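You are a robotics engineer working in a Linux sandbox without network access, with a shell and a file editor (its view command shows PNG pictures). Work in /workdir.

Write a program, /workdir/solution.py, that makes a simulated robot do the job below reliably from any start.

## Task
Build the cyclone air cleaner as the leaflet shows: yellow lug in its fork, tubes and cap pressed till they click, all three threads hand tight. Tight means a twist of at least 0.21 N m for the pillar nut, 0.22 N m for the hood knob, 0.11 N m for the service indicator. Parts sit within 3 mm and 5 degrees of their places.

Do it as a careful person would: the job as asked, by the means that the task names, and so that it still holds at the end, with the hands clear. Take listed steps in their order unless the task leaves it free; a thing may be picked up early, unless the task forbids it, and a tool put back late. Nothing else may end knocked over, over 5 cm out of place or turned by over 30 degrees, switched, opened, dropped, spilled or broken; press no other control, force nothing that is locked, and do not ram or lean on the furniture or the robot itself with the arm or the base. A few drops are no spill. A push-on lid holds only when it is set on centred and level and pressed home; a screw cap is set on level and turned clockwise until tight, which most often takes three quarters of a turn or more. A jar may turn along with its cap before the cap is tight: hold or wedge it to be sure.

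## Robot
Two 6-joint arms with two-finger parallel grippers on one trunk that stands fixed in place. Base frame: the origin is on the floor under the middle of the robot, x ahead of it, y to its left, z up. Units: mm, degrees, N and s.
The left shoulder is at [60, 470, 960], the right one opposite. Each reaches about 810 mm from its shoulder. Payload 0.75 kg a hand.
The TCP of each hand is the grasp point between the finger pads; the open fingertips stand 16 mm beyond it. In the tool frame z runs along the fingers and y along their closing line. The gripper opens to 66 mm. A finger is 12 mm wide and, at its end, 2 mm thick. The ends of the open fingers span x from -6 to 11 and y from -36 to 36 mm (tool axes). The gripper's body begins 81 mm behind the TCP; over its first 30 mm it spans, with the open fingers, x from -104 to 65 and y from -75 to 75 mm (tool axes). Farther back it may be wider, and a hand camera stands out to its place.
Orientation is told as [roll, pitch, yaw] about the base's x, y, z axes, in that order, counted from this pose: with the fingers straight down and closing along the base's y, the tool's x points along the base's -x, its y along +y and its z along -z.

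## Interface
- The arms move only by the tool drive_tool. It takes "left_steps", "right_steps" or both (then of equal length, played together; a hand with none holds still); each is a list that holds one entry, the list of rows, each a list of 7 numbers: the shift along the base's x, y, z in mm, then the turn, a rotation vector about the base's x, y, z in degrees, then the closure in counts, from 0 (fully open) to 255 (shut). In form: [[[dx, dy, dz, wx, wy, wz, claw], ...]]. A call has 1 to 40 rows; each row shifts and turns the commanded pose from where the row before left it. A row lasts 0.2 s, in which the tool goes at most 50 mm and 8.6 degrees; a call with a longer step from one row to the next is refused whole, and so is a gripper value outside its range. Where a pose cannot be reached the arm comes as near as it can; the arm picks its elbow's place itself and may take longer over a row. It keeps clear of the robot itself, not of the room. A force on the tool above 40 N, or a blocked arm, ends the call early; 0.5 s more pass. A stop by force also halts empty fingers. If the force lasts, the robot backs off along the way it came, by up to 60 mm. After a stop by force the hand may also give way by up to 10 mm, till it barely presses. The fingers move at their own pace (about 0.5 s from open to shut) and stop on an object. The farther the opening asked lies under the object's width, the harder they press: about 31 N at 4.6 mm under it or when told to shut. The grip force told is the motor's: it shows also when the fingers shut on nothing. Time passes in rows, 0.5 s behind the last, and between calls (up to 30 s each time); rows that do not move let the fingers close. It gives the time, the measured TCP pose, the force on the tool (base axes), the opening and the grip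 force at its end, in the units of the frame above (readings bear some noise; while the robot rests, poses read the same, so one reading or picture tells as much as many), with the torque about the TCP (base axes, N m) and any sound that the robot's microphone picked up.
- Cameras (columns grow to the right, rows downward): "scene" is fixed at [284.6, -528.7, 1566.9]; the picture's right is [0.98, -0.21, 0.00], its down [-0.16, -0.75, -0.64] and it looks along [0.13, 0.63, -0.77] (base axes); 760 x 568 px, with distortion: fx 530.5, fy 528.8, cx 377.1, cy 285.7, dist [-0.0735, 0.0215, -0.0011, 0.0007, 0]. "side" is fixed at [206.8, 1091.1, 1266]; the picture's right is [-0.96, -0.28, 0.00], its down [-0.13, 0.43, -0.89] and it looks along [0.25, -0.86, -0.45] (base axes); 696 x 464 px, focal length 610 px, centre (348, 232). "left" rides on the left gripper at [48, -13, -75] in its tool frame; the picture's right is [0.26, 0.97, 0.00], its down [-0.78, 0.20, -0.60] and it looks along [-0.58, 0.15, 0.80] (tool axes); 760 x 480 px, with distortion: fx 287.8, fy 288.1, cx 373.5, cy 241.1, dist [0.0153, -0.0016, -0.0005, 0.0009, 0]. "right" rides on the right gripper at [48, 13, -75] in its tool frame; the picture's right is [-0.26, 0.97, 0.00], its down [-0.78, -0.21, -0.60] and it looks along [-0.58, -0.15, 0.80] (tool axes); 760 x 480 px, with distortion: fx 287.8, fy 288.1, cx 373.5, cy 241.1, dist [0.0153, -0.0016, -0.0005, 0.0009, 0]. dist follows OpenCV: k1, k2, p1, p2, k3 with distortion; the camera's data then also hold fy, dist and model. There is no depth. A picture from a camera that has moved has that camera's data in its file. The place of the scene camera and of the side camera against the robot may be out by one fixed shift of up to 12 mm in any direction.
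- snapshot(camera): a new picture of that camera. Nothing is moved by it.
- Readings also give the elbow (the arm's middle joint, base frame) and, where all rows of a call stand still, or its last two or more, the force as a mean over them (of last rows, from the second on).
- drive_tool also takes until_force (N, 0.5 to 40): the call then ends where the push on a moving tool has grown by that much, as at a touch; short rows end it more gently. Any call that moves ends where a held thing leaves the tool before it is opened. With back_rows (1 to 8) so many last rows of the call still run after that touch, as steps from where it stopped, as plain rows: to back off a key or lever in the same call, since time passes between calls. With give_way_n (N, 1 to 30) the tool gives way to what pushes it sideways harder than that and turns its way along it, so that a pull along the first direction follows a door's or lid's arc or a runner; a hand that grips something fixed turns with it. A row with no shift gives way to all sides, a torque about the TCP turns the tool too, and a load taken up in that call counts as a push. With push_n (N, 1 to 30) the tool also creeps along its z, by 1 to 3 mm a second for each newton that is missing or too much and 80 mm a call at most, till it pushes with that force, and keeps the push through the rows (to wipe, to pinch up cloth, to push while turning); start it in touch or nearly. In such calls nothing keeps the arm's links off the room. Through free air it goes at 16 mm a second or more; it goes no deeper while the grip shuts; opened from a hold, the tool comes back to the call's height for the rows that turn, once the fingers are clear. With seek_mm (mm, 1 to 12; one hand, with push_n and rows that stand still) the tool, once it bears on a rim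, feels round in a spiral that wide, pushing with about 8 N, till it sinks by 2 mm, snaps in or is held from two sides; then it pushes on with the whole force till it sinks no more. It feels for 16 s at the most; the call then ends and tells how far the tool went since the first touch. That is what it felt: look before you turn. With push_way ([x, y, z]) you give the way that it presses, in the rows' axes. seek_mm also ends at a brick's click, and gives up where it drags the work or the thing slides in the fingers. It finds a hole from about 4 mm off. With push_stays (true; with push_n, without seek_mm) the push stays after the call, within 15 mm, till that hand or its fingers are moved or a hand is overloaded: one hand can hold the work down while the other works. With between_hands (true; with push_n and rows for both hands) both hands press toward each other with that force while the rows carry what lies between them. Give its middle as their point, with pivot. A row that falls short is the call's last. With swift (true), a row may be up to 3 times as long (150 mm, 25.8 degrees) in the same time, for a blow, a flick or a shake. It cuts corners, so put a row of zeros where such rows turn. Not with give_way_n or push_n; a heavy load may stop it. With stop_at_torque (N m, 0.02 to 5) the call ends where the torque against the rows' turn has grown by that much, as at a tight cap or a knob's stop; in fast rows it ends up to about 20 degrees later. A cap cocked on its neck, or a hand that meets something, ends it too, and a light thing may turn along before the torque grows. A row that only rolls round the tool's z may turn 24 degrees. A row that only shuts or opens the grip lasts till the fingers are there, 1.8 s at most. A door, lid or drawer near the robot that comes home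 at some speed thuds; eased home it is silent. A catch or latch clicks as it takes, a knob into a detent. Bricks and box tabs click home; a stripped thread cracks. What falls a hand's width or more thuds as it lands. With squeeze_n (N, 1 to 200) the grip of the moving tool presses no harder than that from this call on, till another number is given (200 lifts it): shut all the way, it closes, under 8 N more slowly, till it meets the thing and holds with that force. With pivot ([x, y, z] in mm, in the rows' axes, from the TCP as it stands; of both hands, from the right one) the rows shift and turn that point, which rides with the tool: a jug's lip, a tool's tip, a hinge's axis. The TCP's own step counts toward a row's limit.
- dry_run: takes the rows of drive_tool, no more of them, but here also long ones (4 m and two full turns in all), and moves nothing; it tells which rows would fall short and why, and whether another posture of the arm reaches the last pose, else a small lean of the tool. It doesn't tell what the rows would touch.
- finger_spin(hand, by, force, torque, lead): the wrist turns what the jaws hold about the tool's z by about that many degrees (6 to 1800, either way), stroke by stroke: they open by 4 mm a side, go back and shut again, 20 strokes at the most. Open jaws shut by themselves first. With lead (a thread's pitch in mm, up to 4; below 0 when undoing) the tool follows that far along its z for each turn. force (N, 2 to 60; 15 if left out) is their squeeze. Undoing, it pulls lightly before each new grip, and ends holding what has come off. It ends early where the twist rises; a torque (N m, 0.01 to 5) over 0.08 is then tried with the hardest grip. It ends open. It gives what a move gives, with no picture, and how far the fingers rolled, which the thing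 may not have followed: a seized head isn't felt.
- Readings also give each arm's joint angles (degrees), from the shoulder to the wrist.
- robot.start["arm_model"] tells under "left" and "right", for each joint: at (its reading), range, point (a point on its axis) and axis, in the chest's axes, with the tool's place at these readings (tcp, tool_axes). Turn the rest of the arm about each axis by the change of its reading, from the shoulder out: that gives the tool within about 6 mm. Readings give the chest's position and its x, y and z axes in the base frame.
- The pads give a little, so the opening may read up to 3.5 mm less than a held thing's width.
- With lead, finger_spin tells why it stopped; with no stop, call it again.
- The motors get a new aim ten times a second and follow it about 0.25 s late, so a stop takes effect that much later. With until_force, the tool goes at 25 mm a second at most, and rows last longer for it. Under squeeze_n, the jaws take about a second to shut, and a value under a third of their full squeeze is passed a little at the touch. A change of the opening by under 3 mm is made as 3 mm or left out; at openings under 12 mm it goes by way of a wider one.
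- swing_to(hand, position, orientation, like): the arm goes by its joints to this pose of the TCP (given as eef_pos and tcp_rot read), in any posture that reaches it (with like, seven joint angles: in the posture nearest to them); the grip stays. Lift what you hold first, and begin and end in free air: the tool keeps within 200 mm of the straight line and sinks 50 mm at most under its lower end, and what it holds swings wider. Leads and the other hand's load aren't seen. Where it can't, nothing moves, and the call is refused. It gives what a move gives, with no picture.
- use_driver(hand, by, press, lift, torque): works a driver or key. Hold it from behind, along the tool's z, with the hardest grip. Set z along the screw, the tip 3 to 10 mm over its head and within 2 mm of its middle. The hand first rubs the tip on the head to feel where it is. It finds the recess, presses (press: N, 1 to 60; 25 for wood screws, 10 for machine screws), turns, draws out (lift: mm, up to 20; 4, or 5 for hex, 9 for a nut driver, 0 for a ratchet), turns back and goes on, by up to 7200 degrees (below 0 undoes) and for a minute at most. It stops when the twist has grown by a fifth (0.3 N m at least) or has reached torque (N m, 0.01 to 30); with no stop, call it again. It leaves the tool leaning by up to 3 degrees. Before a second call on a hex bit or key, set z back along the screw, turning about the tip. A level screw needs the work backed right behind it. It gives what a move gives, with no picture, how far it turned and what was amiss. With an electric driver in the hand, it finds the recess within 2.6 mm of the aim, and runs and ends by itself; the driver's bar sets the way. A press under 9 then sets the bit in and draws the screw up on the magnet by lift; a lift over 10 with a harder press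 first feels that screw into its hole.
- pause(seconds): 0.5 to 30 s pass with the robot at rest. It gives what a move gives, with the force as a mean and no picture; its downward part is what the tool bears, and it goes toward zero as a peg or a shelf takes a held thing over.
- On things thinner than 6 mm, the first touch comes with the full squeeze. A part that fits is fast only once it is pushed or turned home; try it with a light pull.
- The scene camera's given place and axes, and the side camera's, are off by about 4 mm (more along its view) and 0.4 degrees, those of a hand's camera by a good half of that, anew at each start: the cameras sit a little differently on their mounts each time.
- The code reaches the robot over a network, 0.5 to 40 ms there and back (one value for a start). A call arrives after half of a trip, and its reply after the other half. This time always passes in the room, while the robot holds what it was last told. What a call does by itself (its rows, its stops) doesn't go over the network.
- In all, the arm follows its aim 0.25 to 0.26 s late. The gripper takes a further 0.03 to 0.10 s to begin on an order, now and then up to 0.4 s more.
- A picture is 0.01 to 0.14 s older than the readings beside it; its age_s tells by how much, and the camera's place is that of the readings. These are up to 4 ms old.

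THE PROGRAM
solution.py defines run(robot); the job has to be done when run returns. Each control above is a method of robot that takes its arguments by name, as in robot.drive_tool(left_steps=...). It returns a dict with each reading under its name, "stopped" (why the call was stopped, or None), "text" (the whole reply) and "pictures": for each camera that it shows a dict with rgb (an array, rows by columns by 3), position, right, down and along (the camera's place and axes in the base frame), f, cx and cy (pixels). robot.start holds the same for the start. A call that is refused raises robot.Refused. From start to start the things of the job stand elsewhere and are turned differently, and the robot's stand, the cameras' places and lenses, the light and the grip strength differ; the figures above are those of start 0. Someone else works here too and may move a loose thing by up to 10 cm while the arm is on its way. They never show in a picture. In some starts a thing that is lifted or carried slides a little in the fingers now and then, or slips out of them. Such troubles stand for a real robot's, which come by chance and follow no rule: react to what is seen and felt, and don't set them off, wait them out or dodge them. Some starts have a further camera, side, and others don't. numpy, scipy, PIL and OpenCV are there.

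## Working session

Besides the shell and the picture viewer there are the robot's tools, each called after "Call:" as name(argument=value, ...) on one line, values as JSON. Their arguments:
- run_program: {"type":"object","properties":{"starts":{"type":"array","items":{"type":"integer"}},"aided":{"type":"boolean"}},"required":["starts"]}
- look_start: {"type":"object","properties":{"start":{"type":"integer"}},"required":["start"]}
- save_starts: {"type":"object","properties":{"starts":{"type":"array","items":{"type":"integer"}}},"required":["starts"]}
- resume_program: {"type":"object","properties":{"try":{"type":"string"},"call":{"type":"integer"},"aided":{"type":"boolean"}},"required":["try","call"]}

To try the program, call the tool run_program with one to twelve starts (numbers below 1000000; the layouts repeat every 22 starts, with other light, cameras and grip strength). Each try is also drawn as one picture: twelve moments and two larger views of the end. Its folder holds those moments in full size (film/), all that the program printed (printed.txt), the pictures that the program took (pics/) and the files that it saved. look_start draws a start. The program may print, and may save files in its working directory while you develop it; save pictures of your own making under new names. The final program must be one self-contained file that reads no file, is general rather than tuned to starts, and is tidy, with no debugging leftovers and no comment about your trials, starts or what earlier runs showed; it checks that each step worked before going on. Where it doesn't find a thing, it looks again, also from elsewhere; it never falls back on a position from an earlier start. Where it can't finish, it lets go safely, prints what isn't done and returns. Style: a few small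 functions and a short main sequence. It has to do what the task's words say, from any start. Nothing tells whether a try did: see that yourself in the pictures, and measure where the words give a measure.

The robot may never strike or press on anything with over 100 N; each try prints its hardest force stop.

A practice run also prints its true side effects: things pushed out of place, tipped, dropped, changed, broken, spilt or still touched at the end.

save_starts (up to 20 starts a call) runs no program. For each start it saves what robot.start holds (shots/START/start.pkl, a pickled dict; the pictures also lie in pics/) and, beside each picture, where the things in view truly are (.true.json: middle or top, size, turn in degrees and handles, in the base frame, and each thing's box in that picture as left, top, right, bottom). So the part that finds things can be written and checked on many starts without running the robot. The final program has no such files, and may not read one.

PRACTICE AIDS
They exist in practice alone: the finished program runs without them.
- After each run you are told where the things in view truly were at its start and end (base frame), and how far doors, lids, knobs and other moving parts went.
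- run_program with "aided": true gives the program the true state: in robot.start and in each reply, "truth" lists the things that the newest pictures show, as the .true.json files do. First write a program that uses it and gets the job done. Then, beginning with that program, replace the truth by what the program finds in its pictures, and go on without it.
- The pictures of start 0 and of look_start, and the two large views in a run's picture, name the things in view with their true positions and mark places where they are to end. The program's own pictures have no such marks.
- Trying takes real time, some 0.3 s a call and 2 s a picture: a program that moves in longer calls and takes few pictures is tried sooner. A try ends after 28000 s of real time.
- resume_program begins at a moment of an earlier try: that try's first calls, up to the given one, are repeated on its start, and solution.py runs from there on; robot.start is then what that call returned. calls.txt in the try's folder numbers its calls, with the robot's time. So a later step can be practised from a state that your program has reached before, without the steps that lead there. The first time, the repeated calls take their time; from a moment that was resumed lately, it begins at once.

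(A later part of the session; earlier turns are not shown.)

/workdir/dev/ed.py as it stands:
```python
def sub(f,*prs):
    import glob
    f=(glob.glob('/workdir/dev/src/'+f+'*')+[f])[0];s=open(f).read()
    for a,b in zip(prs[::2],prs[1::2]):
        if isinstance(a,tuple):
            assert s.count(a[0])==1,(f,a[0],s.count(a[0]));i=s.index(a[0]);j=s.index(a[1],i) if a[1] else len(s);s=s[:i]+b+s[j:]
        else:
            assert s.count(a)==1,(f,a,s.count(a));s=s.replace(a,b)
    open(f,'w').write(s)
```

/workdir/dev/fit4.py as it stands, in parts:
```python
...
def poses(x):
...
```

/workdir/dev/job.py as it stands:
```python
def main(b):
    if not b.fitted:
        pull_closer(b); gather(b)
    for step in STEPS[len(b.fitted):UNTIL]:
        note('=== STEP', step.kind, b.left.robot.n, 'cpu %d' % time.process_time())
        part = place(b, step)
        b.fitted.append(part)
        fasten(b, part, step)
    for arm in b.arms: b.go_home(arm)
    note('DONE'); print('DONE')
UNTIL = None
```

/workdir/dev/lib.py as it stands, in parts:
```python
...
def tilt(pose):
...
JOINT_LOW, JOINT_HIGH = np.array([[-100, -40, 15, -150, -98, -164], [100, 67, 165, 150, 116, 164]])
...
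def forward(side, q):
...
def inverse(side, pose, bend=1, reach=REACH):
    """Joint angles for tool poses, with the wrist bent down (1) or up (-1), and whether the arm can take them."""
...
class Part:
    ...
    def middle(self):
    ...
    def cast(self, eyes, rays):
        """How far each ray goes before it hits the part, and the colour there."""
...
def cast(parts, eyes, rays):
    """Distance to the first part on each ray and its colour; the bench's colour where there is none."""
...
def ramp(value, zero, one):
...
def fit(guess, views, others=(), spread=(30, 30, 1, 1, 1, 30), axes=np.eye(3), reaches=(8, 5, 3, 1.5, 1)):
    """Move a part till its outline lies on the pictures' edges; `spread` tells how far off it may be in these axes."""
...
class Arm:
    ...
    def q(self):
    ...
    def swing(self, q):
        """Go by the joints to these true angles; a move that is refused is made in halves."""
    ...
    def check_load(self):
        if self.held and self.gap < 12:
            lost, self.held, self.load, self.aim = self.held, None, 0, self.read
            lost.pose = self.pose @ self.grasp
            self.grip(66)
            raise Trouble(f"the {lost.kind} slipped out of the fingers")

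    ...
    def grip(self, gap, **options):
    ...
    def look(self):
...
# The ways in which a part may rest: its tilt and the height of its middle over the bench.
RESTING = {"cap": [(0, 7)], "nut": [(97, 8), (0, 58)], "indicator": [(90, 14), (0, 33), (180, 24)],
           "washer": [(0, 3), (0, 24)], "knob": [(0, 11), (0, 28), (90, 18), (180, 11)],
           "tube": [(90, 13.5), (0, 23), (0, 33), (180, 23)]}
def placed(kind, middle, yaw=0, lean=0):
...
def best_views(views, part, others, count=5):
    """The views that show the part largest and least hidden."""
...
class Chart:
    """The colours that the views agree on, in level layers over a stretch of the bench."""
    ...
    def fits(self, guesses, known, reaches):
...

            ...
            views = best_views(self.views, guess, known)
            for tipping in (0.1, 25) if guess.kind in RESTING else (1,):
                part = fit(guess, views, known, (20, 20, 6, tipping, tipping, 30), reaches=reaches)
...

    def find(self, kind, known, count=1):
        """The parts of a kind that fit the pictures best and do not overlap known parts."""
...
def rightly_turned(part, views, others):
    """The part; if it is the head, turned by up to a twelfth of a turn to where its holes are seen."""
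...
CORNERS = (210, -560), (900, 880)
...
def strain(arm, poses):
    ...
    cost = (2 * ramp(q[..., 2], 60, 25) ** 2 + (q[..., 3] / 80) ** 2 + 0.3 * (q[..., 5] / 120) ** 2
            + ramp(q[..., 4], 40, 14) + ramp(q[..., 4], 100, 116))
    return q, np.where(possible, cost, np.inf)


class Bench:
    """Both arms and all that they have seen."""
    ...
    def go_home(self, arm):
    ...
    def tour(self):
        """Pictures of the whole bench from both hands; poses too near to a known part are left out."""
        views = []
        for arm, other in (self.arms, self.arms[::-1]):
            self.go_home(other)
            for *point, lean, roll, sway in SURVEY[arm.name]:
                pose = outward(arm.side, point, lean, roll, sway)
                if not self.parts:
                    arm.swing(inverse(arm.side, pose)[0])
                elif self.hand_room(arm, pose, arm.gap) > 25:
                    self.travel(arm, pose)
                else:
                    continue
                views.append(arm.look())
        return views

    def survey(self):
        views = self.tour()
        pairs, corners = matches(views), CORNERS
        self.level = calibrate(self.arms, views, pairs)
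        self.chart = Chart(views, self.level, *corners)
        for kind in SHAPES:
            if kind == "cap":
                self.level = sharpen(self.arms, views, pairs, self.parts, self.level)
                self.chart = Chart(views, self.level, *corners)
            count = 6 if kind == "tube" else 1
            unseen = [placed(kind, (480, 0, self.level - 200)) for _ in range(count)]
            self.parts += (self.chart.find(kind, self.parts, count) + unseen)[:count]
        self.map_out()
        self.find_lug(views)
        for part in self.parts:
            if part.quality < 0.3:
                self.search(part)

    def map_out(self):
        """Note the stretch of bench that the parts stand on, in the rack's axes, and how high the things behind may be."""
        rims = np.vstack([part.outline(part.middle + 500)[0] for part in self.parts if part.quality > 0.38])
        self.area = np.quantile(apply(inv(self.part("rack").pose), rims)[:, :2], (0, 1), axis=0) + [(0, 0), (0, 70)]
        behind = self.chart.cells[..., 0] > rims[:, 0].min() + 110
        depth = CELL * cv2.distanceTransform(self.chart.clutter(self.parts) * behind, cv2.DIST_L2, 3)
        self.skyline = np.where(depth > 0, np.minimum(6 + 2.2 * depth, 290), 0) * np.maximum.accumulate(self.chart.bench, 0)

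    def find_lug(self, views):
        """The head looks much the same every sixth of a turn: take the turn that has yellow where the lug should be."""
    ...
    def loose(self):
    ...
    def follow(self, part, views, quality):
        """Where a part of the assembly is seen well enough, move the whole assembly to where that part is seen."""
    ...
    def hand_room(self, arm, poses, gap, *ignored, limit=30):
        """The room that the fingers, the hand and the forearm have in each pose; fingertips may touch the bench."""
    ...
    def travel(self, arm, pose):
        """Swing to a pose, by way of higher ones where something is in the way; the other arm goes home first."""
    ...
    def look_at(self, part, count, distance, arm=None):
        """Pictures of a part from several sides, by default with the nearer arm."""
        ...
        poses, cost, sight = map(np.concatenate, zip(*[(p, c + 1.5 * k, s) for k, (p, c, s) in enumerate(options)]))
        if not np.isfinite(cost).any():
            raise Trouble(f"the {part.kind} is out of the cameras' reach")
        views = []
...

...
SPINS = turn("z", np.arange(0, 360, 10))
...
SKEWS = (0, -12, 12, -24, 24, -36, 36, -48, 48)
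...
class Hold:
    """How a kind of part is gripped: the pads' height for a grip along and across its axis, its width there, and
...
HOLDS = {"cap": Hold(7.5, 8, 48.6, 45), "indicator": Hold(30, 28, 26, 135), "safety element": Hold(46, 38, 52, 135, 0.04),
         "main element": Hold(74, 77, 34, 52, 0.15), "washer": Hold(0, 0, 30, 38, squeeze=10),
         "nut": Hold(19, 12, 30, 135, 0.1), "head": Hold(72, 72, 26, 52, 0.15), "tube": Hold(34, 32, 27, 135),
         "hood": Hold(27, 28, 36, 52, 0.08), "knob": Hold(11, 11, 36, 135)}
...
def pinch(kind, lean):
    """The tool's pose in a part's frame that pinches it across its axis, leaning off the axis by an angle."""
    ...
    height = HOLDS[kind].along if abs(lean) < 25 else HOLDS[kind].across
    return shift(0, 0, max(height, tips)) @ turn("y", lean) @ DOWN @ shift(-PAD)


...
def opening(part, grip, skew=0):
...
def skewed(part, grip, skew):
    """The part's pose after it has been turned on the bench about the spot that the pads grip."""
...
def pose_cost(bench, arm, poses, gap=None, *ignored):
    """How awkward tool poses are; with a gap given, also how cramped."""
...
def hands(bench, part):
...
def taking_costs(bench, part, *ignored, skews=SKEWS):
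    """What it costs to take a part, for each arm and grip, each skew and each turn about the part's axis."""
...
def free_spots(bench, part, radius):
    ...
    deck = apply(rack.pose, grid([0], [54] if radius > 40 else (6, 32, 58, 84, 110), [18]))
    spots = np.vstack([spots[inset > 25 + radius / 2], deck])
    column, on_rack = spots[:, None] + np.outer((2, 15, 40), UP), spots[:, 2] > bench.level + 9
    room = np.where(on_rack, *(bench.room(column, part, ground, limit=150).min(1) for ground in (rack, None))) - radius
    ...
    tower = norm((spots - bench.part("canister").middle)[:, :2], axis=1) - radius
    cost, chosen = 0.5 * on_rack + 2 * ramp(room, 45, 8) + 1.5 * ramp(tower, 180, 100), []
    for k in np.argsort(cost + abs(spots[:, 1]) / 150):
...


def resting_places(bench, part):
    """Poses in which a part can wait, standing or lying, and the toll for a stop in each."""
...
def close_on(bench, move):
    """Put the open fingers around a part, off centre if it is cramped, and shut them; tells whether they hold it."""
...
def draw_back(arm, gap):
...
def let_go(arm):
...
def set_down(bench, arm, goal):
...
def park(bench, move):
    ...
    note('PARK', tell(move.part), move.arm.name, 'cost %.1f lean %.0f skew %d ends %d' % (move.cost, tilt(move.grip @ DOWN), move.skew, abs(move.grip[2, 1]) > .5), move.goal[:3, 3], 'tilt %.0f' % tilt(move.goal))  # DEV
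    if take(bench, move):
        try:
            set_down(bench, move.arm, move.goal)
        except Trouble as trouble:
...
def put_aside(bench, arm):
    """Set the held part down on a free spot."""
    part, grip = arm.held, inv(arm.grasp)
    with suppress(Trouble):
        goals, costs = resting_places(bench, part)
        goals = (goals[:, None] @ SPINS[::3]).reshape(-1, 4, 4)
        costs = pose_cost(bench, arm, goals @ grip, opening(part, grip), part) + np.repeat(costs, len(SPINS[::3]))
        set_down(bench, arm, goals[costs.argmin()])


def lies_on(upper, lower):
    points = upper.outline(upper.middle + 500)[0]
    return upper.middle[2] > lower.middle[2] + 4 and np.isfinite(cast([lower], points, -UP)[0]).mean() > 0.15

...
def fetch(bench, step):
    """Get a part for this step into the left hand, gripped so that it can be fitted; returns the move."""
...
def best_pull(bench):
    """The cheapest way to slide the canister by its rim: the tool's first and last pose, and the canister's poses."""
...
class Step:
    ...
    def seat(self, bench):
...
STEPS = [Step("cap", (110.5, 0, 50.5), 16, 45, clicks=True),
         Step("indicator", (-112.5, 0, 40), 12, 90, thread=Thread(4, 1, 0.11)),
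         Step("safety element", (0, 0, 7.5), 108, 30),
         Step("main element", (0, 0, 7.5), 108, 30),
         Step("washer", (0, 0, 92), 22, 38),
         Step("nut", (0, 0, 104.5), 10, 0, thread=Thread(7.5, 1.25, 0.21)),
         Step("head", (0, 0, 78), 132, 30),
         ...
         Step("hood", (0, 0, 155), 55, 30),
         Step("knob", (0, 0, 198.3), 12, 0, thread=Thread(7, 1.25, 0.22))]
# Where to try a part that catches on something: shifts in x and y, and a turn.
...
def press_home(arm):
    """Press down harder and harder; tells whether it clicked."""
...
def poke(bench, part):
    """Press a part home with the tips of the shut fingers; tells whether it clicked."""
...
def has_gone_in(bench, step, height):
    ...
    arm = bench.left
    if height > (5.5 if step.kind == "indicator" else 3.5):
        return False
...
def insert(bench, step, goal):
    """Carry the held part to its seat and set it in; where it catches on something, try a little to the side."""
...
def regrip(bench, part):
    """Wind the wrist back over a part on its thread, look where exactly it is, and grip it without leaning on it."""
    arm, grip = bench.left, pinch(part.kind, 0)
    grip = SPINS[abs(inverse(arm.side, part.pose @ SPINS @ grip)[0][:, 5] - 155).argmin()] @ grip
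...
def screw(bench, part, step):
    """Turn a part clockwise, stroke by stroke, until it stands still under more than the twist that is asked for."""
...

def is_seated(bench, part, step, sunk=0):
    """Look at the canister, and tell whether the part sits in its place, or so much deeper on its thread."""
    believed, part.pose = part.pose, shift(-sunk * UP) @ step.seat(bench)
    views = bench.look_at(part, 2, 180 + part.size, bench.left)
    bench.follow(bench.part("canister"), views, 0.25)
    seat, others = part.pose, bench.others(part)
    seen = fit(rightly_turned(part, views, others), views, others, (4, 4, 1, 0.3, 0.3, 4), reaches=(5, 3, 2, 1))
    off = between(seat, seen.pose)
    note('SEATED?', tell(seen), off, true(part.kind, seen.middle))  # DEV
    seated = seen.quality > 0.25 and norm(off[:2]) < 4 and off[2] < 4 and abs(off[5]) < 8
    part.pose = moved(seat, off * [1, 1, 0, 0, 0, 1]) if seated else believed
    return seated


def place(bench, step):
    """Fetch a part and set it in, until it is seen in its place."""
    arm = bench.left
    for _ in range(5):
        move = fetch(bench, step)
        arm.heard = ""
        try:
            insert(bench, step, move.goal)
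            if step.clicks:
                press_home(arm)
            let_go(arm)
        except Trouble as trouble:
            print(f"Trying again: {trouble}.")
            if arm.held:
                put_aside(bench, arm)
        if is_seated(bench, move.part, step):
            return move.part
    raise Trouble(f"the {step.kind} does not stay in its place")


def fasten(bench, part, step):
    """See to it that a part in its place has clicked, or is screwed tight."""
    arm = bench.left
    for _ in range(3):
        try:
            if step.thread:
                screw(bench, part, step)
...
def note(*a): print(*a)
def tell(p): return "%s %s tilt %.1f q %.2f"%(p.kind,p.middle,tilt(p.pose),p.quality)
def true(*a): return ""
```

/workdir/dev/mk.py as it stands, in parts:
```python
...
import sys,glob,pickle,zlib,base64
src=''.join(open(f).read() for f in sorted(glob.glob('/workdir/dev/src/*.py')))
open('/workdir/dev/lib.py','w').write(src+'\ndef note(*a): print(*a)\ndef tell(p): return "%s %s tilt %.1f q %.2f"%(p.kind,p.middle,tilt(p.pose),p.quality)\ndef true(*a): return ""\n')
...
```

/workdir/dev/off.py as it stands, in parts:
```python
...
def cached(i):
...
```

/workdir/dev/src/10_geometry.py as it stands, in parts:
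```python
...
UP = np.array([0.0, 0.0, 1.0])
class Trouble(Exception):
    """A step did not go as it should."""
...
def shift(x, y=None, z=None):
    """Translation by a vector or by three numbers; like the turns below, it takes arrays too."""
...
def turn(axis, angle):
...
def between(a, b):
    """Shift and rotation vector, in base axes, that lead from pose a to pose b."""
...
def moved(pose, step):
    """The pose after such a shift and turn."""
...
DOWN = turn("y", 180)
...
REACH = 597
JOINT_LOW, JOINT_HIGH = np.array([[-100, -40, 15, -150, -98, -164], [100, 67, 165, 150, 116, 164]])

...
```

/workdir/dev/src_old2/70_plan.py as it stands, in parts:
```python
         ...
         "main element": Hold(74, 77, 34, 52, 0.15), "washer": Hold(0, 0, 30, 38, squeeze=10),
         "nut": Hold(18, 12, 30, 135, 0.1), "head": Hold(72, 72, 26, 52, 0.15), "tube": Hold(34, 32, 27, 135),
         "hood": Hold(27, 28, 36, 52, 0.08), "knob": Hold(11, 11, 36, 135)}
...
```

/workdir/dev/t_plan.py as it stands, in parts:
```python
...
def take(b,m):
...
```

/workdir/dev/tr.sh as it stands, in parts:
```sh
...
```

```bash
cd /workdir/dev; export OMP_NUM_THREADS=1 OPENBLAS_NUM_THREADS=1; sed -n 1,32p src/10_geometry.py; cat > /tmp/e.py <<'E'
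import sys; sys.path.insert(0,'/workdir/dev')
from ed import sub
sub('10','[100, 67, 165, 150, 116, 164]','[100, 66, 150, 150, 116, 164]')
sub('40','''        if self.held and self.gap < 12:
            lost, self.held, self.load, self.aim = self.held, None, 0, self.read
            lost.pose = self.pose @ self.grasp
''','''        """A part is lost once the fingers have shut further than it is wide; the nut may still hang by its pillar."""
        if self.held and self.gap < (3 if self.held.kind == "nut" else 12):
            lost, self.held, self.load, self.aim = self.held, None, 0, self.read
            lost.pose, lost.quality = self.pose @ self.grasp, 0
''')
sub('55','RESTING = {"cap": [(0, 7)],','RESTING = {"cap": [(0, 7)], "safety element": [(0, 29), (90, 26)],\n          ',
'for tipping in (0.1, 25) if guess.kind in RESTING else (1,):','for tipping in (1,) if guess.kind in ("rack", "canister") else (0.1, 25):')
sub('60','+ ramp(q[..., 4], 40, 14) + ramp(q[..., 4], 100, 116))','+ ramp(q[..., 4], 40, 14) + ramp(q[..., 4], 100, 116)\n            + 2 * ramp(q[..., 1], 60, 66) + 2 * ramp(q[..., 2], 130, 150) + 2 * ramp(abs(q[..., 5]), 145, 164))',
('        if not np.isfinite(cost).any():\n            raise Trouble(f"the {part.kind} is out of the cam',None),
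'''        views = []
        for _ in range(count + 3):
            if len(views) < count and np.isfinite(cost).any():
                best = cost.argmin()
                cost = cost + 5 * ramp(norm(sight - sight[best], axis=1), 0.8, 0)
                with suppress(Trouble):
                    self.travel(arm, poses[best])
                    views.append(arm.look())
        if not views:
            raise Trouble(f"the {part.kind} is out of the cameras' reach")
        return views

    def surface(self, place, *ignored):
        """The height of whatever is topmost at a place."""
        return self.level + max(400 - cast(self.others(*ignored), [(*place, self.level + 400)], -UP)[0][0], 0)

    def spot(self, part, views, corners, others):
        """The best fit of a part: within these corners of the bench, on top of the assembly, or askew where it was left."""
        found = Chart(views, self.level, *corners).find(part.kind, others)
        stud = self.part("canister").middle[:2]
        deck = self.surface(stud + (30, 0), part)
        if deck > self.level + 30 and part.kind in HOLDS:
            found += Chart(views, deck, stud - 150, stud + 150).find(part.kind, others)
            found = [seen for seen in found if seen.middle[2] < deck or norm(seen.middle[:2] - stud) < 80]
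        left = fit(part, best_views(views, part, others), others, (10, 10, 10, 15, 15, 15))
        return max([*found, left if left.quality > 0.4 else Part(part.kind, part.pose)], key=lambda seen: seen.quality)

    def search(self, part):
        """Find a part that is not where it was thought to be: nearby, or else anywhere on the bench."""
        group = [self.part("canister"), *self.fitted] if part.kind == "canister" else [part]
        place, reach = part.middle[:2], 125 + part.size
        views = self.look_at(placed("washer", (*place, self.surface(place, *group) + 15)), 4, 300)
        seen = self.spot(part, views, (place - reach, place + reach), self.others(*group))
        note('SEARCH', tell(seen), true(part.kind, seen.middle))  # DEV
        if seen.quality < 0.3:
            views += self.tour()
            seen = self.spot(part, views, CORNERS, self.others(*group))
            note('SEARCH ALL', tell(seen))  # DEV
        change, part.quality = seen.pose @ inv(part.pose), seen.quality
        if not seen.quality:
            raise Trouble(f"the {part.kind} is nowhere to be seen")
        for member in group:
            member.pose = change @ member.pose
        if part.kind == "head":
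            self.find_lug(views)
''')
sub('70','"nut": Hold(19, 12,','"nut": Hold(18, 12,',
'''    return shift(0, 0, max(height, tips)) @ turn("y", lean) @ DOWN @ shift(-PAD)''',
'''    deeper = 3 * ramp(abs(90 - abs(lean)), 45, 25)
    return shift(0, 0, max(height, tips)) @ turn("y", lean) @ DOWN @ shift(deeper * UP - PAD)''',
'''    spots = np.vstack([spots[inset > 25 + radius / 2], deck])
''','''    inside = inset > 25 + radius / 2
    spots, brink = np.vstack([spots[inside], deck]), np.r_[ramp(inset[inside], 90, 30), np.zeros(len(deck))]
''','cost, chosen = 0.5 * on_rack + 2','cost, chosen = 0.5 * on_rack + 1.5 * brink + 2')
sub('75',('    if take(bench, move):\n        try:',None),'    if take(bench, move):\n        set_down(bench, move.arm, move.goal)\n')
sub('77',('    with suppress(Trouble):\n        goals','\n\ndef lies_on'),'''    goals, costs = resting_places(bench, part)
    goals = (goals[:, None] @ SPINS[::3]).reshape(-1, 4, 4)
    costs = pose_cost(bench, arm, goals @ grip, opening(part, grip), part) + np.repeat(costs, len(SPINS[::3]))
    if not np.isfinite(costs).any():
        raise Trouble(f"there is no room to put the {part.kind} down")
    set_down(bench, arm, goals[costs.argmin()])
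''')
sub('80','(0, 0, 104.5), 10, 0','(0, 0, 104.5), 17, 0','(0, 0, 198.3), 12, 0','(0, 0, 198.3), 17, 0',
'5.5 if step.kind == "indicator" else 3.5','5.5 if step.thread else 3.5',
'arm, grip = bench.left, pinch(part.kind, 0)','arm, grip = bench.left, shift(UP) @ pinch(part.kind, 0)',
('def is_seated(',None),'''def is_seated(bench, part, step, sunk=0):
    """Look at the canister, and tell whether the part sits in its place, or so much deeper on its thread."""
    believed, part.pose = part.pose, shift(-sunk * UP) @ step.seat(bench)
    for count in (2, 4):
        views, others = bench.look_at(part, count, 180 + part.size, bench.left), bench.others(part)
        bench.follow(bench.part("canister"), views, 0.25)
        part.pose = shift(-sunk * UP) @ step.seat(bench)
        seen = fit(rightly_turned(part, views, others), views, others, (4, 4, 1, 0.3, 0.3, 4), reaches=(5, 3, 2, 1))
        off = between(part.pose, seen.pose)
        note('SEATED?', tell(seen), off, true(part.kind, seen.middle))  # DEV
        if seen.quality > 0.25 and norm(off[:2]) < 4 and off[2] < 4 and abs(off[5]) < 8:
            part.pose, part.quality = moved(part.pose, off * [1, 1, 0, 0, 0, 1]), seen.quality
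            return True
    part.pose, part.quality = (seen.pose, seen.quality) if seen.quality > 0.45 else (believed, 0)
    return False


def place(bench, step):
    """Fetch a part, set it in and see that it is in its place; one that slips on the way in may be there all the same."""
    arm, move = bench.left, fetch(bench, step)
    arm.heard = ""
    try:
        insert(bench, step, move.goal)
        if step.clicks:
            press_home(arm)
        let_go(arm)
    except Trouble as trouble:
        if arm.held or norm((move.part.pose - step.seat(bench))[:2, 3]) > 30:
            raise
        print(f"Looking: {trouble}.")
    if not is_seated(bench, move.part, step):
        raise Trouble(f"the {step.kind} is not in its place")
    bench.fitted.append(move.part)


def fasten(bench, part, step):
    """Press a part in its place till it clicks, or screw it tight."""
    if step.clicks and "snap" not in bench.left.heard and not poke(bench, part):
        raise Trouble(f"the {step.kind} has not clicked")
    if step.thread:
        screw(bench, part, step)
        if not is_seated(bench, part, step, step.thread.length):
            raise Trouble(f"the {step.kind} is not screwed down")


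def build(bench, number):
    """Do a step of the leaflet, going on from where an earlier attempt has left its part."""
    step = STEPS[number]
    for part in bench.fitted[number:]:
        if not is_seated(bench, part, step, (step.seat(bench) - part.pose)[2, 3]):
            bench.fitted.remove(part)
    if len(bench.fitted) == number:
        place(bench, step)
    fasten(bench, bench.fitted[number], step)


def free_hands(bench):
    for arm in bench.arms:
        if arm.held:
            put_aside(bench, arm)
        elif arm.claw:
            draw_back(arm, arm.gap + 12)


def persist(action, bench, *arguments):
    """Do something; after trouble, free the hands, find what was lost and try again. Tells whether it got done."""
    for _ in range(7):
        try:
            free_hands(bench)
            for part in bench.loose():
                if not part.quality:
                    bench.search(part)
            action(bench, *arguments)
            return True
        except Trouble as trouble:
            print(f"Trouble: {trouble}.")
            note('TROUBLE', trouble)  # DEV
    return False


def run(robot):
    bench, undone = Bench(robot), []
    with suppress(Trouble):
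        bench.survey()
    persist(pull_closer, bench)
    persist(gather, bench)
    for number, step in enumerate(STEPS):
        if len(bench.fitted) < number or not persist(build, bench, number):
            undone.append(step.kind)
    with suppress(Trouble):
        free_hands(bench)
    for arm in bench.arms:
        with suppress(Trouble):
            bench.go_home(arm)
    print(f"Not done: {', '.join(undone)}." if undone else "The air cleaner is built.")
''')
open('job.py','w').write('''def main(b):
    if not b.fitted:
        persist(pull_closer, b); persist(gather, b)
    for number in range(len(b.fitted), UNTIL or len(STEPS)):
        note('=== STEP', STEPS[number].kind, b.left.robot.n, 'cpu %d' % time.process_time())
        if len(b.fitted) < number: return print('GAVE UP')
        if not persist(build, b, number): print('NOT DONE', STEPS[number].kind)
    for arm in b.arms: b.go_home(arm)
    note('DONE'); print('DONE')
UNTIL = None
''')
E
python /tmp/e.py && python mk.py job.py && python -c "import lib"; cat t_plan.py | head -50
```

```text
"""Builds the cyclone air cleaner: survey the bench, then fetch, fit and check each part in the leaflet's order.

Lengths are in mm, angles in degrees, and poses are 4x4 matrices in the base frame.
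"""
import itertools
from contextlib import suppress
from dataclasses import dataclass, field
from functools import cache, cached_property

import cv2
import numpy as np
from numpy.linalg import inv, norm
from scipy.optimize import least_squares
from scipy.spatial.transform import Rotation

UP = np.array([0.0, 0.0, 1.0])


class Trouble(Exception):
    """A step did not go as it should."""


# ---------------------------------------------------------------- poses

def shift(x, y=None, z=None):
    """Translation by a vector or by three numbers; like the turns below, it takes arrays too."""
    v = np.asarray(x, float) if y is None else np.stack(np.broadcast_arrays(x, y, z), -1)
    pose = np.tile(np.eye(4), v.shape[:-1] + (1, 1))
    pose[..., :3, 3] = v
    return pose


"""plan the whole job offline with perfect execution"""
from off import *
import time
OA.quiet=True;V='-v' in sys.argv;OUT=[]
lib.note=(lambda *a:print(*a)) if V else (lambda *a:None)
def trav(b,arm,pose):
    try: b.travel(arm,pose)
    except lib.Trouble as e: OUT.append('!NOWAY');arm.read=lib.inverse(arm.side,pose)[0]
    q=arm.q
    if ((q<lib.JOINT_LOW-5)|(q>lib.JOINT_HIGH+6)).any(): OUT.append('!LIM%s'%q.round())
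def take(b,m):
    a=m.arm;p=m.part;p.pose=lib.skewed(p,m.grip,m.skew);trav(b,a,a.backed_off(p.pose@m.grip,35+p.radius));a.read=lib.inverse(a.side,p.pose@m.grip)[0];a.held=p;a.grasp=inv(m.grip);a.gap=lib.grip_width(p,m.grip);a.read=a.raised(a.q,50);return True
def down(b,a,g,above=10):
    trav(b,a,lib.forward(a.side,a.raised(lib.inverse(a.side,shift(0,0,above)@g@inv(a.grasp))[0],25)));a.held.pose=g;a.read=lib.inverse(a.side,a.backed_off(g@inv(a.grasp),50))[0];a.held=None;a.gap=66
def park(b,m):
    p=m.part;OUT.append('(%s%s%d%s)'%(p.kind[:3],m.arm.name[0].upper(),m.cost,'_'*int(tilt(m.goal)>45)+'e'*int(abs(m.grip[2,1])>.5)+'r'*int(m.goal[2,3]>b.level+17)+'s%d'%m.skew*(m.skew!=0)));take(b,m);down(b,m.arm,m.goal)
    if V: print('   park',p.kind,m.arm.name,p.middle,tilt(m.grip@lib.DOWN))
def pull(b,s,e):
    C=b.part('canister');trav(b,b.left,b.left.backed_off(s,55));OUT.append('PULL%d/%d'%(norm((e-s)[:3,3]),tilt(s@lib.DOWN)));r=b.hand_room(b.left,np.array([s,e]),26,C)
    if r.min()<3: OUT.append('!ROOM%d'%r.min())
    C.pose=e@inv(s)@C.pose;b.left.read=lib.inverse(-1,b.left.backed_off(e,50))[0]
lib.take,lib.park,lib.pull=take,park,pull
for i in [int(a) for a in sys.argv[1:] if a!='-v']*(__name__=='__main__'):
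    b=cached(i);OUT.clear();t0=time.time();b.search=lambda p:OUT.append('?'+p.kind[:3])
    for p in b.parts:
        if p.kind in('tube','nut') and min(norm(p.middle-t['c']) for t in tru(i) if t['kind']==p.kind)>40: b.parts.remove(p)
    try: lib.pull_closer(b);OUT.append('G');lib.gather(b);OUT.append('|')
    except lib.Trouble as e: OUT.append('!!'+str(e))
    for s in lib.STEPS:
        if not [p for p in b.loose() if p.kind==s.kind]: continue
        try:
            m=lib.fetch(b,s);p=m.part;down(b,b.left,m.goal,s.above);OUT.append('%s%d'%(s.kind[:3],m.cost))
        except lib.Trouble as e: OUT.append('!!'+str(e));p=[p for p in b.loose() if p.kind==s.kind][0];p.pose=s.seat(b)
        b.fitted.append(p)
    print(i,'%ds'%(time.time()-t0),*[k+('x%d'%n if (n:=len(list(g)))>1 else '') for k,g in lib.itertools.groupby(o.replace("the ",'').replace(" can't be picked up",'') for o in OUT if not(o[:3].isalpha() and o[3:].isdigit() and int(o[3:])<7))],flush=True)
```

```bash
cd /workdir/dev; export OMP_NUM_THREADS=1 OPENBLAS_NUM_THREADS=1; cat > /tmp/e.py <<'E'
import sys; sys.path.insert(0,'/workdir/dev')
from ed import sub
sub('80','min(twists[-2:]) > 0.36 or','twists[-1] > 0.4 or','8 if max(twists[-2:]) > 0.12 else 24','8 if max(twists[-2:]) > 0.1 else 24',
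'''    with suppress(Trouble):
        bench.survey()
''','    bench.survey()\n','''            for part in bench.loose():
                if not part.quality''','''            for part in bench.parts:
                if not part.quality''')
sub('60',('                if not self.parts:\n                    arm.swing(inverse','        return views\n\n    def survey'),
'''                with suppress(Trouble):
                    if not self.parts or self.hand_room(arm, pose, arm.gap) > 25:
                        self.travel(arm, pose)
                        views.append(arm.look())
''',
('        if self.parts:\n            self.travel(arm, forward','\n    def tour'),'        self.travel(arm, forward(arm.side, arm.home))\n',
'''        for arm, other in (self.arms, self.arms[::-1]):
            self.go_home(other)
''','        for arm in self.arms:\n',
'''        ends, routes = (arm.q, inverse(arm.side, pose)[0]), []
''','''        ends, routes = (arm.q, inverse(arm.side, pose)[0]), []
        if not self.parts:
            return arm.swing(ends[1])
''',
'''            if part.quality < 0.3:
                self.search(part)
''','''            part.quality *= part.quality > 0.3
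''','    def survey(self):\n','    def survey(self):\n        """Calibrate the arms and find all parts; those that are not clearly seen count as lost."""\n')
sub('20','''class Part:
    kind: str
    pose: np.ndarray
    quality: float = 0.0
''','''class Part:
    """A part, how well it was seen in its pose (zero if it is lost), and the tool poses that have failed to grip it."""
    kind: str
    pose: np.ndarray
    quality: float = 0.0
    misses: tuple = ()
''')
sub('75','''        draw_back(arm, opening(part, grip))
        return False''','''        part.misses += (pose,)
        draw_back(arm, opening(part, grip))
        return False''')
sub('70',('    return np.array([[pose_cost(bench, arm, skewed','\n\ndef fitting_costs'),
'''
    def costs(arm, grip, skew):
        poses = skewed(part, grip, skew) @ SPINS @ grip
        missed = sum(4 * ramp(norm((poses - miss) * [1, 1, 1, 0.02], axis=(1, 2)), 0.9, 0) for miss in part.misses)
        odd = abs(skew) / 3 + 3 * abs(grip[2, 1])
        return pose_cost(bench, arm, poses, opening(part, grip, skew), part, *ignored) + missed + odd

    return np.array([[costs(arm, grip, skew) for skew in skews] for arm, grip in hands(bench, part)])
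''')
E
python /tmp/e.py && python mk.py job.py && cat par.sh && timeout 560 ./par.sh t_plan.py 2>&1 | cut -c1-330
```

```text
#!/bin/bash
# par.sh script.py : run over the 22 layouts on two cores
export OMP_NUM_THREADS=1 OPENBLAS_NUM_THREADS=1; cd /workdir/dev
python $1 $(seq 0 10) > /tmp/o1 2>&1 & python $1 $(seq 11 21) > /tmp/o2 2>&1; wait; cat /tmp/o1 /tmp/o2
0 26s (tubL6_) PULL80/0 G | (capR9r) (indR9_r) (wasR14r) (nutR16_r) (nutL9r) (tubL8_) (tubL12_e) (hooL7) (knoR6r)
1 30s (nutL11_) PULL149/0 G | (capR4) (indL9_) (wasR10) (nutL7) tub8 (tubL9_) (tubR18_es12) (tubL12_e) (tubR8_r)x2 (hooR6r) (knoR4)
2 22s (safL4) PULL140/0 G | (capR6) (nutL19_) (nutL8) (tubL12_e) (tubR8_r) (tubR10_) (hooR6r) (knoR4)
3 21s (safL4) (tubL6_) (tubL7_) (tubL9_) PULL130/0 G | (capR8) (indR10_r) was7 (nutR18_r) (nutR12r) (nutL4) (tubR22_rs-24) (hooR9r) (knoR7)
4 25s PULL170/0 G | (capR5) (indR9_) (nutR14_) (nutL7) (tubL9_) (tubR9_r) (tubR8_) (hooR5r) (knoR9_r) (knoL5)
5 25s (maiL4) (safL4) PULL189/0 G (tubL18_e) | (capR7) (indR8_r) (wasR8) (tubL10_) (nutR17_) (nutL10) (tubL11_e) (hooR5) (knoR3)
6 26s (nutL34_) PULL50/0 G (tubL7_) | (capR6) (indR7_r) (nutL9) (tubL8_) (tubL11_e) (tubR8_) (hooR4r) (knoR4)
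7 29s (safL4) PULL160/0 G (tubL8_) | (capR5) (indR11_er) (wasR10) (nutL18) (tubR7_) (tubR8_) (tubR8_r) (tubR8_) (tubR7_r) (hooR14) (hooL7) (knoR4)
8 27s PULL80/0 G | (capR6) (indL16_e) (wasR11) (nutL11_) (nutL7) tub11 (tubR13_er) (tubR8_r) (tubR13_er) (hooR5r) (knoR4)
9 32s PULL60/0 G | (capR5) (indR7_r) (nutR23_) (nutL10r) tub10 (tubL11_e) (tubL7_) (tubR12_e) (hooR4r) (knoR4)
10 30s (nutL14_) (tubL7_) PULL149/0 G (hooL13) | (capR9) (indR13_e) (wasR12) (nutL7) (tubL6_) (tubL15_e) (tubR11) (tubR14_) (tubR10) (knoL4)
11 25s (tubL6_) PULL99/0 G | (capR5) (indR13_) (indL7_) (wasR6) (tubR13_er) (tubR8_r)x2 (hooR4r)
12 24s (tubL8_) PULL100/0 G | (capR9) (indR7_r) (nutR7r) tub12 (tubR8_r)x2 (hooR5r) (knoR5)
13 21s PULL209/0 G | (capR7) (indR7_r) (nutR15r) (tubL12_e) (tubR7_)x2 (hooR7)
14 39s G | (capR4) (indR10_r) (wasR9) (nutR25_) (nutL12_) (nutL7) tub7 (tubL7_) (tubR9_)x2 (tubR15_e) (tubR7_) (hooR6r) (knoR3)
15 24s (tubL5_) (tubL6_) PULL180/0 G (tubL6_) | (capR7) (indL9_) (wasR12) (nutR21) (nutR6) tub7 (tubR8_r)x2 (hooR5r) (knoR7)
16 22s (safL3) PULL100/0 G | (capR9r) (indR7_r) (wasR17r) (nutR20_r) (nutL8r) tub8 (tubR11_r) (tubR9r) (hooR6r) (knoR7r)
17 25s PULL90/0 G | (knoR7) (capR5) (indR7_r) (nutL18_) (nutL7) (tubL12_e) (tubL9_) (tubR9_r) (tubR12_er) (tubR8_r) (hooR5r)
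18 30s (safL5) (tubL7_) (tubL8_) PULL140/0 G (tubL8_) | (capR5) (indL12_e) (wasR9) (nutR15_) (nutR9) (tubR12_e) (tubR7_)x2 (hooR10r) (hooL5) (knoR4)
19 29s (tubL6_) PULL89/0 G | (capR6) (indR7_r) (wasR6) (nutR10) (tubL7_) (tubR15_e) (tubR17rs-12) (tubR10_) (tubR9_) (hooR11r) (hooL6) (knoR4)
20 27s (safL3) PULL59/0 G (tubL7_) | (capR7) (indR10_r) (nutL14_) (nutL8r) tub7 (tubL11_e) (tubR9_r) (tubR8_) (hooR10) (hooL5)
21 35s (safL4) (tubL7_) PULL70/0 G | (capR7) (indR8_r) (wasR11) (nutR9r) ?tubx10 !!tube (tubR8_r)x2 (hooR13) (hooL5) (knoR6)
```

```bash
cd /workdir/dev; export OMP_NUM_THREADS=1 OPENBLAS_NUM_THREADS=1; cat > /tmp/t.py <<'E'
import sys; sys.path.insert(0,'/workdir/dev')
from off import *
for i in range(22):
    b=cached(i)
    for p in b.loose():
        c=lib.taking_costs(b,p);k=np.unravel_index(c.argmin(),c.shape);a,g=lib.hands(b,p)[k[0]]
        if c.min()>8.5:
            pose=lib.skewed(p,g,lib.SKEWS[k[1]])@lib.SPINS[k[2]]@g
            print(i,p.kind,p.middle.round(),'%.1f'%c.min(),a.name[0],'lean %d skew %d'%(tilt(g@lib.DOWN),lib.SKEWS[k[1]]),lib.inverse(a.side,pose)[0].round(),'room %.1f'%b.hand_room(a,pose,lib.opening(p,g),p),'n',np.isfinite(c).sum())
E
python /tmp/t.py | sed 's/  */ /g; s/\. / /g'; python t_plan.py 21 -v | grep -E "FETCH tube" | uniq | cut -c1-100
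```

```text
1 tube [644 90 753.] inf l lean 0 skew 0 [ 16 91 16 80 111 70.] room -124.1 n 0
1 tube [501 -38 752.] 9.3 r lean 90 skew 12 [ 53 60 53 -32 57 80.] room 4.2 n 42
2 tube [600 73 754.] 11.8 l lean 90 skew 0 [ 44 63 52 -41 41 68.] room -0.9 n 1
3 tube [581 -11 752.] 13.0 r lean 135 skew -24 [ 37 64 53 40 26 -54.] room 7.0 n 16
5 tube [658 122 754.] inf l lean 0 skew 0 [ 49 95 16 -92 84 -69.] room -106.3 n 0
6 nut [441 57 752.] 15.6 l lean 135 skew 0 [ 60 40 103 -85 25 146.] room -2.1 n 4
7 nut [347 41 753.] 9.4 r lean 120 skew 0 [ 62 40 91 -14 24 -3.] room -1.3 n 43
8 indicator [331 -69 757.] 8.9 r lean 90 skew 0 [ 63 37 96 -28 40 80.] room -0.3 n 44
8 tube [ 328 -124 757.] 10.9 r lean 90 skew 0 [48 38 93 10 55 49.] room -1.3 n 43
12 tube [326 -93 753.] 9.2 r lean 90 skew 12 [ 59 38 94 -13 48 95.] room 4.4 n 124
17 tube [658 126 754.] inf l lean 0 skew 0 [ 29 89 16 6 164 6.] room -169.4 n 0
19 tube [614 -43 754.] 9.9 r lean 51 skew -12 [ 33 65 48 28 34 -60.] room 2.1 n 14
21 tube [686 100 753.] inf l lean 0 skew 0 [ 47 95 16 -98 72 -68.] room -107.5 n 0
FETCH tube [340.   588.   753.07] tilt 90.0 q 0.39 cost 2.4 lean 52
FETCH tube [334.24 102.47 753.02] tilt 90.0 q 0.36 cost 5.1 lean 75
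FETCH tube [321.21 189.26 753.09] tilt 89.6 q 0.34 cost 4.2 lean 75
FETCH tube [685.67  99.93 753.21] tilt 90.5 q 0.62 cost inf lean 0
FETCH tube [ 335.93 -271.44  753.01] tilt 90.0 q 0.51 cost inf lean 0
FETCH tube [417.79 -40.33 771.07] tilt 90.0 q 0.51 cost 3.3 lean 45
FETCH tube [ 452.16 -299.54  753.01] tilt 90.0 q 0.56 cost inf lean 0
FETCH tube [417.79 -40.33 771.07] tilt 90.0 q 0.56 cost 3.3 lean 45
```

```bash
cd /workdir/dev; export OMP_NUM_THREADS=1 OPENBLAS_NUM_THREADS=1; cat > /tmp/t.py <<'E'
import sys; sys.path.insert(0,'/workdir/dev')
from off import *
for c in (427,463,499):
    a=bench('035_2',c).left;print(a.read,a.aim)
for lim in (66,67,68,69):
  lib.JOINT_HIGH[1]=lim
  for i in (21,17,5):
    b=cached(i);p=max((p for p in b.loose() if p.kind=='tube'),key=lambda p:p.middle[0]+(p.middle[1]>50)*99);C=b.part('canister');C.pose=lib.best_pull(b)[1][-1]
    c=lib.taking_costs(b,p);k=np.unravel_index(c.argmin(),c.shape);a,g=lib.hands(b,p)[k[0]]
    pose=lib.skewed(p,g,lib.SKEWS[k[1]])@lib.SPINS[k[2]]@g
    print(lim,i,p.middle.round(),'%.1f'%c.min(),a.name[0],'lean %d skew %d'%(tilt(g@lib.DOWN),lib.SKEWS[k[1]]),lib.inverse(a.side,pose)[0].round(),'room %.1f'%b.hand_room(a,pose,lib.opening(p,g),p),'n',np.isfinite(c).sum())
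E
python /tmp/t.py | grep -v PULL | sed 's/  */ /g; s/\. / /g'; grep -E "^   #42[3-8] " ../runs/035_start2/trace.txt | sed 's/  */ /g' | cut -c1-100; ./tr.sh 035_2 100 | grep -E "FETCH washer"
```

```text
[52.61 70.48 30.49 35.31 66.29 98.14] [ 51.14 74.36 15.05 34.64 75.9 100.12]
[51.6 70.43 29.7 35.81 70.83 91.56] [50.79 74.36 15.05 35.66 79.25 93.97]
[52.28 70.05 31.39 35.02 69.14 92.43] [50.99 76.25 15.05 34.62 79.19 95.28]
66 21 [686 100 753.] inf l lean 0 skew 0 [ 47 95 16 -98 72 -68.] room -107.5 n 0
66 17 [658 126 754.] 2.0 l lean 135 skew 0 [30 61 59 -7 15 9.] room 23.6 n 15
66 5 [658 122 754.] 5.8 l lean 90 skew 0 [ 25 65 48 33 36 -52.] room 28.2 n 30
67 21 [686 100 753.] 21.5 l lean 44 skew -48 [30 66 48 9 19 3.] room 4.6 n 1
67 17 [658 126 754.] 2.0 l lean 135 skew 0 [30 61 59 -7 15 9.] room 23.6 n 16
67 5 [658 122 754.] 5.8 l lean 90 skew 0 [ 25 65 48 33 36 -52.] room 28.2 n 36
68 21 [686 100 753.] 17.5 l lean 90 skew 24 [ 27 68 47 36 19 -44.] room 2.0 n 3
68 17 [658 126 754.] 2.0 l lean 135 skew 0 [30 61 59 -7 15 9.] room 23.6 n 17
68 5 [658 122 754.] 5.8 l lean 90 skew 0 [ 25 65 48 33 36 -52.] room 28.2 n 39
69 21 [686 100 753.] 17.5 l lean 90 skew 24 [ 27 68 47 36 19 -44.] room 2.0 n 4
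69 17 [658 126 754.] 2.0 l lean 135 skew 0 [30 61 59 -7 15 9.] room 23.6 n 20
69 5 [658 122 754.] 5.8 l lean 90 skew 0 [ 25 65 48 33 36 -52.] room 28.2 n 43
 #423 514s drive l 3 [ 0. -0. -0.] p [ 379.4 -101.7 794.9] F [ 0. -1. -0.] Mz 0.03 gap 42.2 
 #424 515s drive l 3 [ 0. 0. -0.] p [ 377.7 -100.2 792.2] F [-4. 5. 1.] Mz 0.03 gap 42.2 
 #425 517s drive l 3 [ 3.3 -4.1 23.8] p [ 378.1 -101.4 795.7] F [-1. 0. -1.] Mz 0.04 gap 42.2 
 #426 518s drive l 5 [-17.1 -7. -40.1] p [ 369.3 -108.8 785.2] F [-1. 1. 1.] Mz -0.06 gap 42.2 {'lef
 #427 519s swing l p [ 369.1 -109.1 784.7] F [-0. 2. 0.] Mz 0.03 gap 42.2 
 #428 520s drive l 3 [ -3. -0.1 -21.9] p [ 370.4 -109.4 784.3] F [ 2. -2. -1.] Mz -0.04 gap 42.2 {'l
FETCH washer [391.3 -152.6 768. ] tilt 4.6 yaw 0.1 q 0.64 cost 4.9 lean 38
FETCH washer [391.3 -151.9 768.3] tilt 5.6 yaw -0.1 q 0.58 cost 4.8 lean 38
FETCH washer [391.4 -152.2 768.4] tilt 6.5 yaw -0.2 q 0.56 cost 5 lean 38
FETCH washer [391.5 -152. 768.1] tilt 6.6 yaw -0.2 q 0.57 cost 5 lean 38
FETCH washer [391.4 -152. 768.3] tilt 4.6 yaw -0.1 q 0.56 cost 4.8 lean 38
FETCH washer [391.3 -151.9 768.5] tilt 4.4 yaw -0.1 q 0.57 cost 4.6 lean 38
```

```bash
cd /workdir/dev; for s in 0 3 4 5 8; do ./tr.sh 044_$s 150 | grep -A4 -E "PARK.*(skew -?[1-9]|ends 1)" | grep -v hover | sed 's/TRUE.*//' | cut -c1-130; done
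```

```text
PARK tube [657.3 122. 754.2] tilt 90 yaw 139.1 q 0.56 left cost 14.7 lean 90 skew 0 ends 1 [625.6 139.9 754.2] tilt 90
 gap 44 grasp off [0. 0.1 -0.7 0.2 0. -0.1]
in hand q 0.51 0.52 [0.2 -0.3 0.1 0.1 -0. -0.1] [0.2 -0.3 0.2 0.1 0. -0.2] tube [607.4 131.4 801.9] tilt 90.7 yaw 108.4 q 0.51 
 down [1. 0.6 0.6 -0.2 -0. -0. ] [-5. 3.7 5.9]
--
PARK tube [374.6 7.2 754.9] tilt 91.9 yaw -179.8 q 0.53 left cost 11.1 lean 90 skew 0 ends 1 [516. 517.3 754.2] tilt 90
 gap 44.5 grasp off [0.4 0.2 0.7 0. -0. 0. ]
in hand q 0.52 0.52 [0.2 0.2 -0. -0.1 -0. 0.1] [0.2 0.2 0. -0.1 -0. 0.1] tube [523.8 541.5 796.9] tilt 89.5 yaw 167.1 q 0.52 
 down [-0.6 0.3 -0.5 0. 0.1 -0.2] [0.3 -0.7 5.6]
PARK indicator [331.9 -68.9 755.5] tilt 89.8 yaw 77.3 q 0.50 left cost 15.6 lean 90 skew 0 ends 1 [536.1 600.8 756. ] tilt 90
 gap 45.8 grasp off [1.7 -2.3 0.8 -0.2 0.1 -0.1]
in hand q 0.48 0.55 [1. 1.4 -0.3 0.3 -0. 0.1] [0.6 1.8 0.6 0.2 -0.1 0.2] indicator [534.6 627.6 798.5] tilt 90.1 yaw -169.8 q 0.55
 down [-0.3 0.1 1.5 0. 0.1 -0.2] [-4.3 -1.4 9.2]
--
PARK tube [328.5 -123.8 755.6] tilt 90.4 yaw 100 q 0.53 right cost 12.6 lean 90 skew 0 ends 1 [330.4 115.9 755.5] tilt 90
 gap 44.8 grasp off [0.2 -1.5 1.2 0.2 0.1 -0. ]
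in hand q 0.59 0.60 [-0.9 0. 0.1 0.1 -0. 0. ] [-1. 0. 0.3 0.2 -0. 0.1] tube [355.3 111.7 803.7] tilt 89.8 yaw 68.6 q 0.59 
 down [-1. 1.8 1. 0.2 -0.1 0. ] [-2.1 -4.8 2.2]
--
PARK tube [492.2 -137.6 755.4] tilt 90 yaw 66.7 q 0.58 right cost 12.7 lean 90 skew 0 ends 1 [330.4 115.9 755.5] tilt 90
 gap 44.5 grasp off [0.6 -0.6 -0.5 0.1 0.2 0. ]
in hand q 0.64 0.65 [-0.2 -0. 0. 0.1 -0. -0.1] [-0.2 -0. 0. 0.1 -0. -0.1] tube [354.4 111.3 803.3] tilt 89.7 yaw 69.2 q 0.64 
 down [-0.1 -0.3 0.1 -0.2 0. -0. ] [-2.2 -6.2 7.4]
```

```bash
cd /workdir/dev; export OMP_NUM_THREADS=1 OPENBLAS_NUM_THREADS=1; cat > /tmp/e.py <<'E'
import sys; sys.path.insert(0,'/workdir/dev')
from ed import sub
sub('10','[100, 66, 150,','[100, 68.5, 150,')
sub('60','2 * ramp(q[..., 1], 60, 66)','4 * ramp(q[..., 1], 60, 69)')
sub('75',('    if seen.quality > 0.15:','    bench.search(part)'),'''    if seen.quality > 0.15:
        spin = between(part.pose, seen.pose)[3:] @ seen.pose[:3, 2] * (part.kind != "head")
        planned, part.pose = part.pose, seen.pose @ turn("z", -spin)
        if norm(between(planned, part.pose)) > 12:
            return False
        if close_on(bench, move):
            return True
''','"""Have a last look at a part from just over it, and grip it; where that fails, find it anew."""','"""Have a last look at a part from just over it, and grip it unless it has moved; where that fails, find it anew."""')
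E
python /tmp/e.py && python mk.py job.py && python t_plan.py 21 | cut -c1-300
```

```text
21 25s (safL4) (tubL7_) PULL70/0 G (tubL28_es24) | (capR7) (indR8_r) (wasR11) (nutR9r) (tubR8_r)x2 (hooR13) (knoR6)
```

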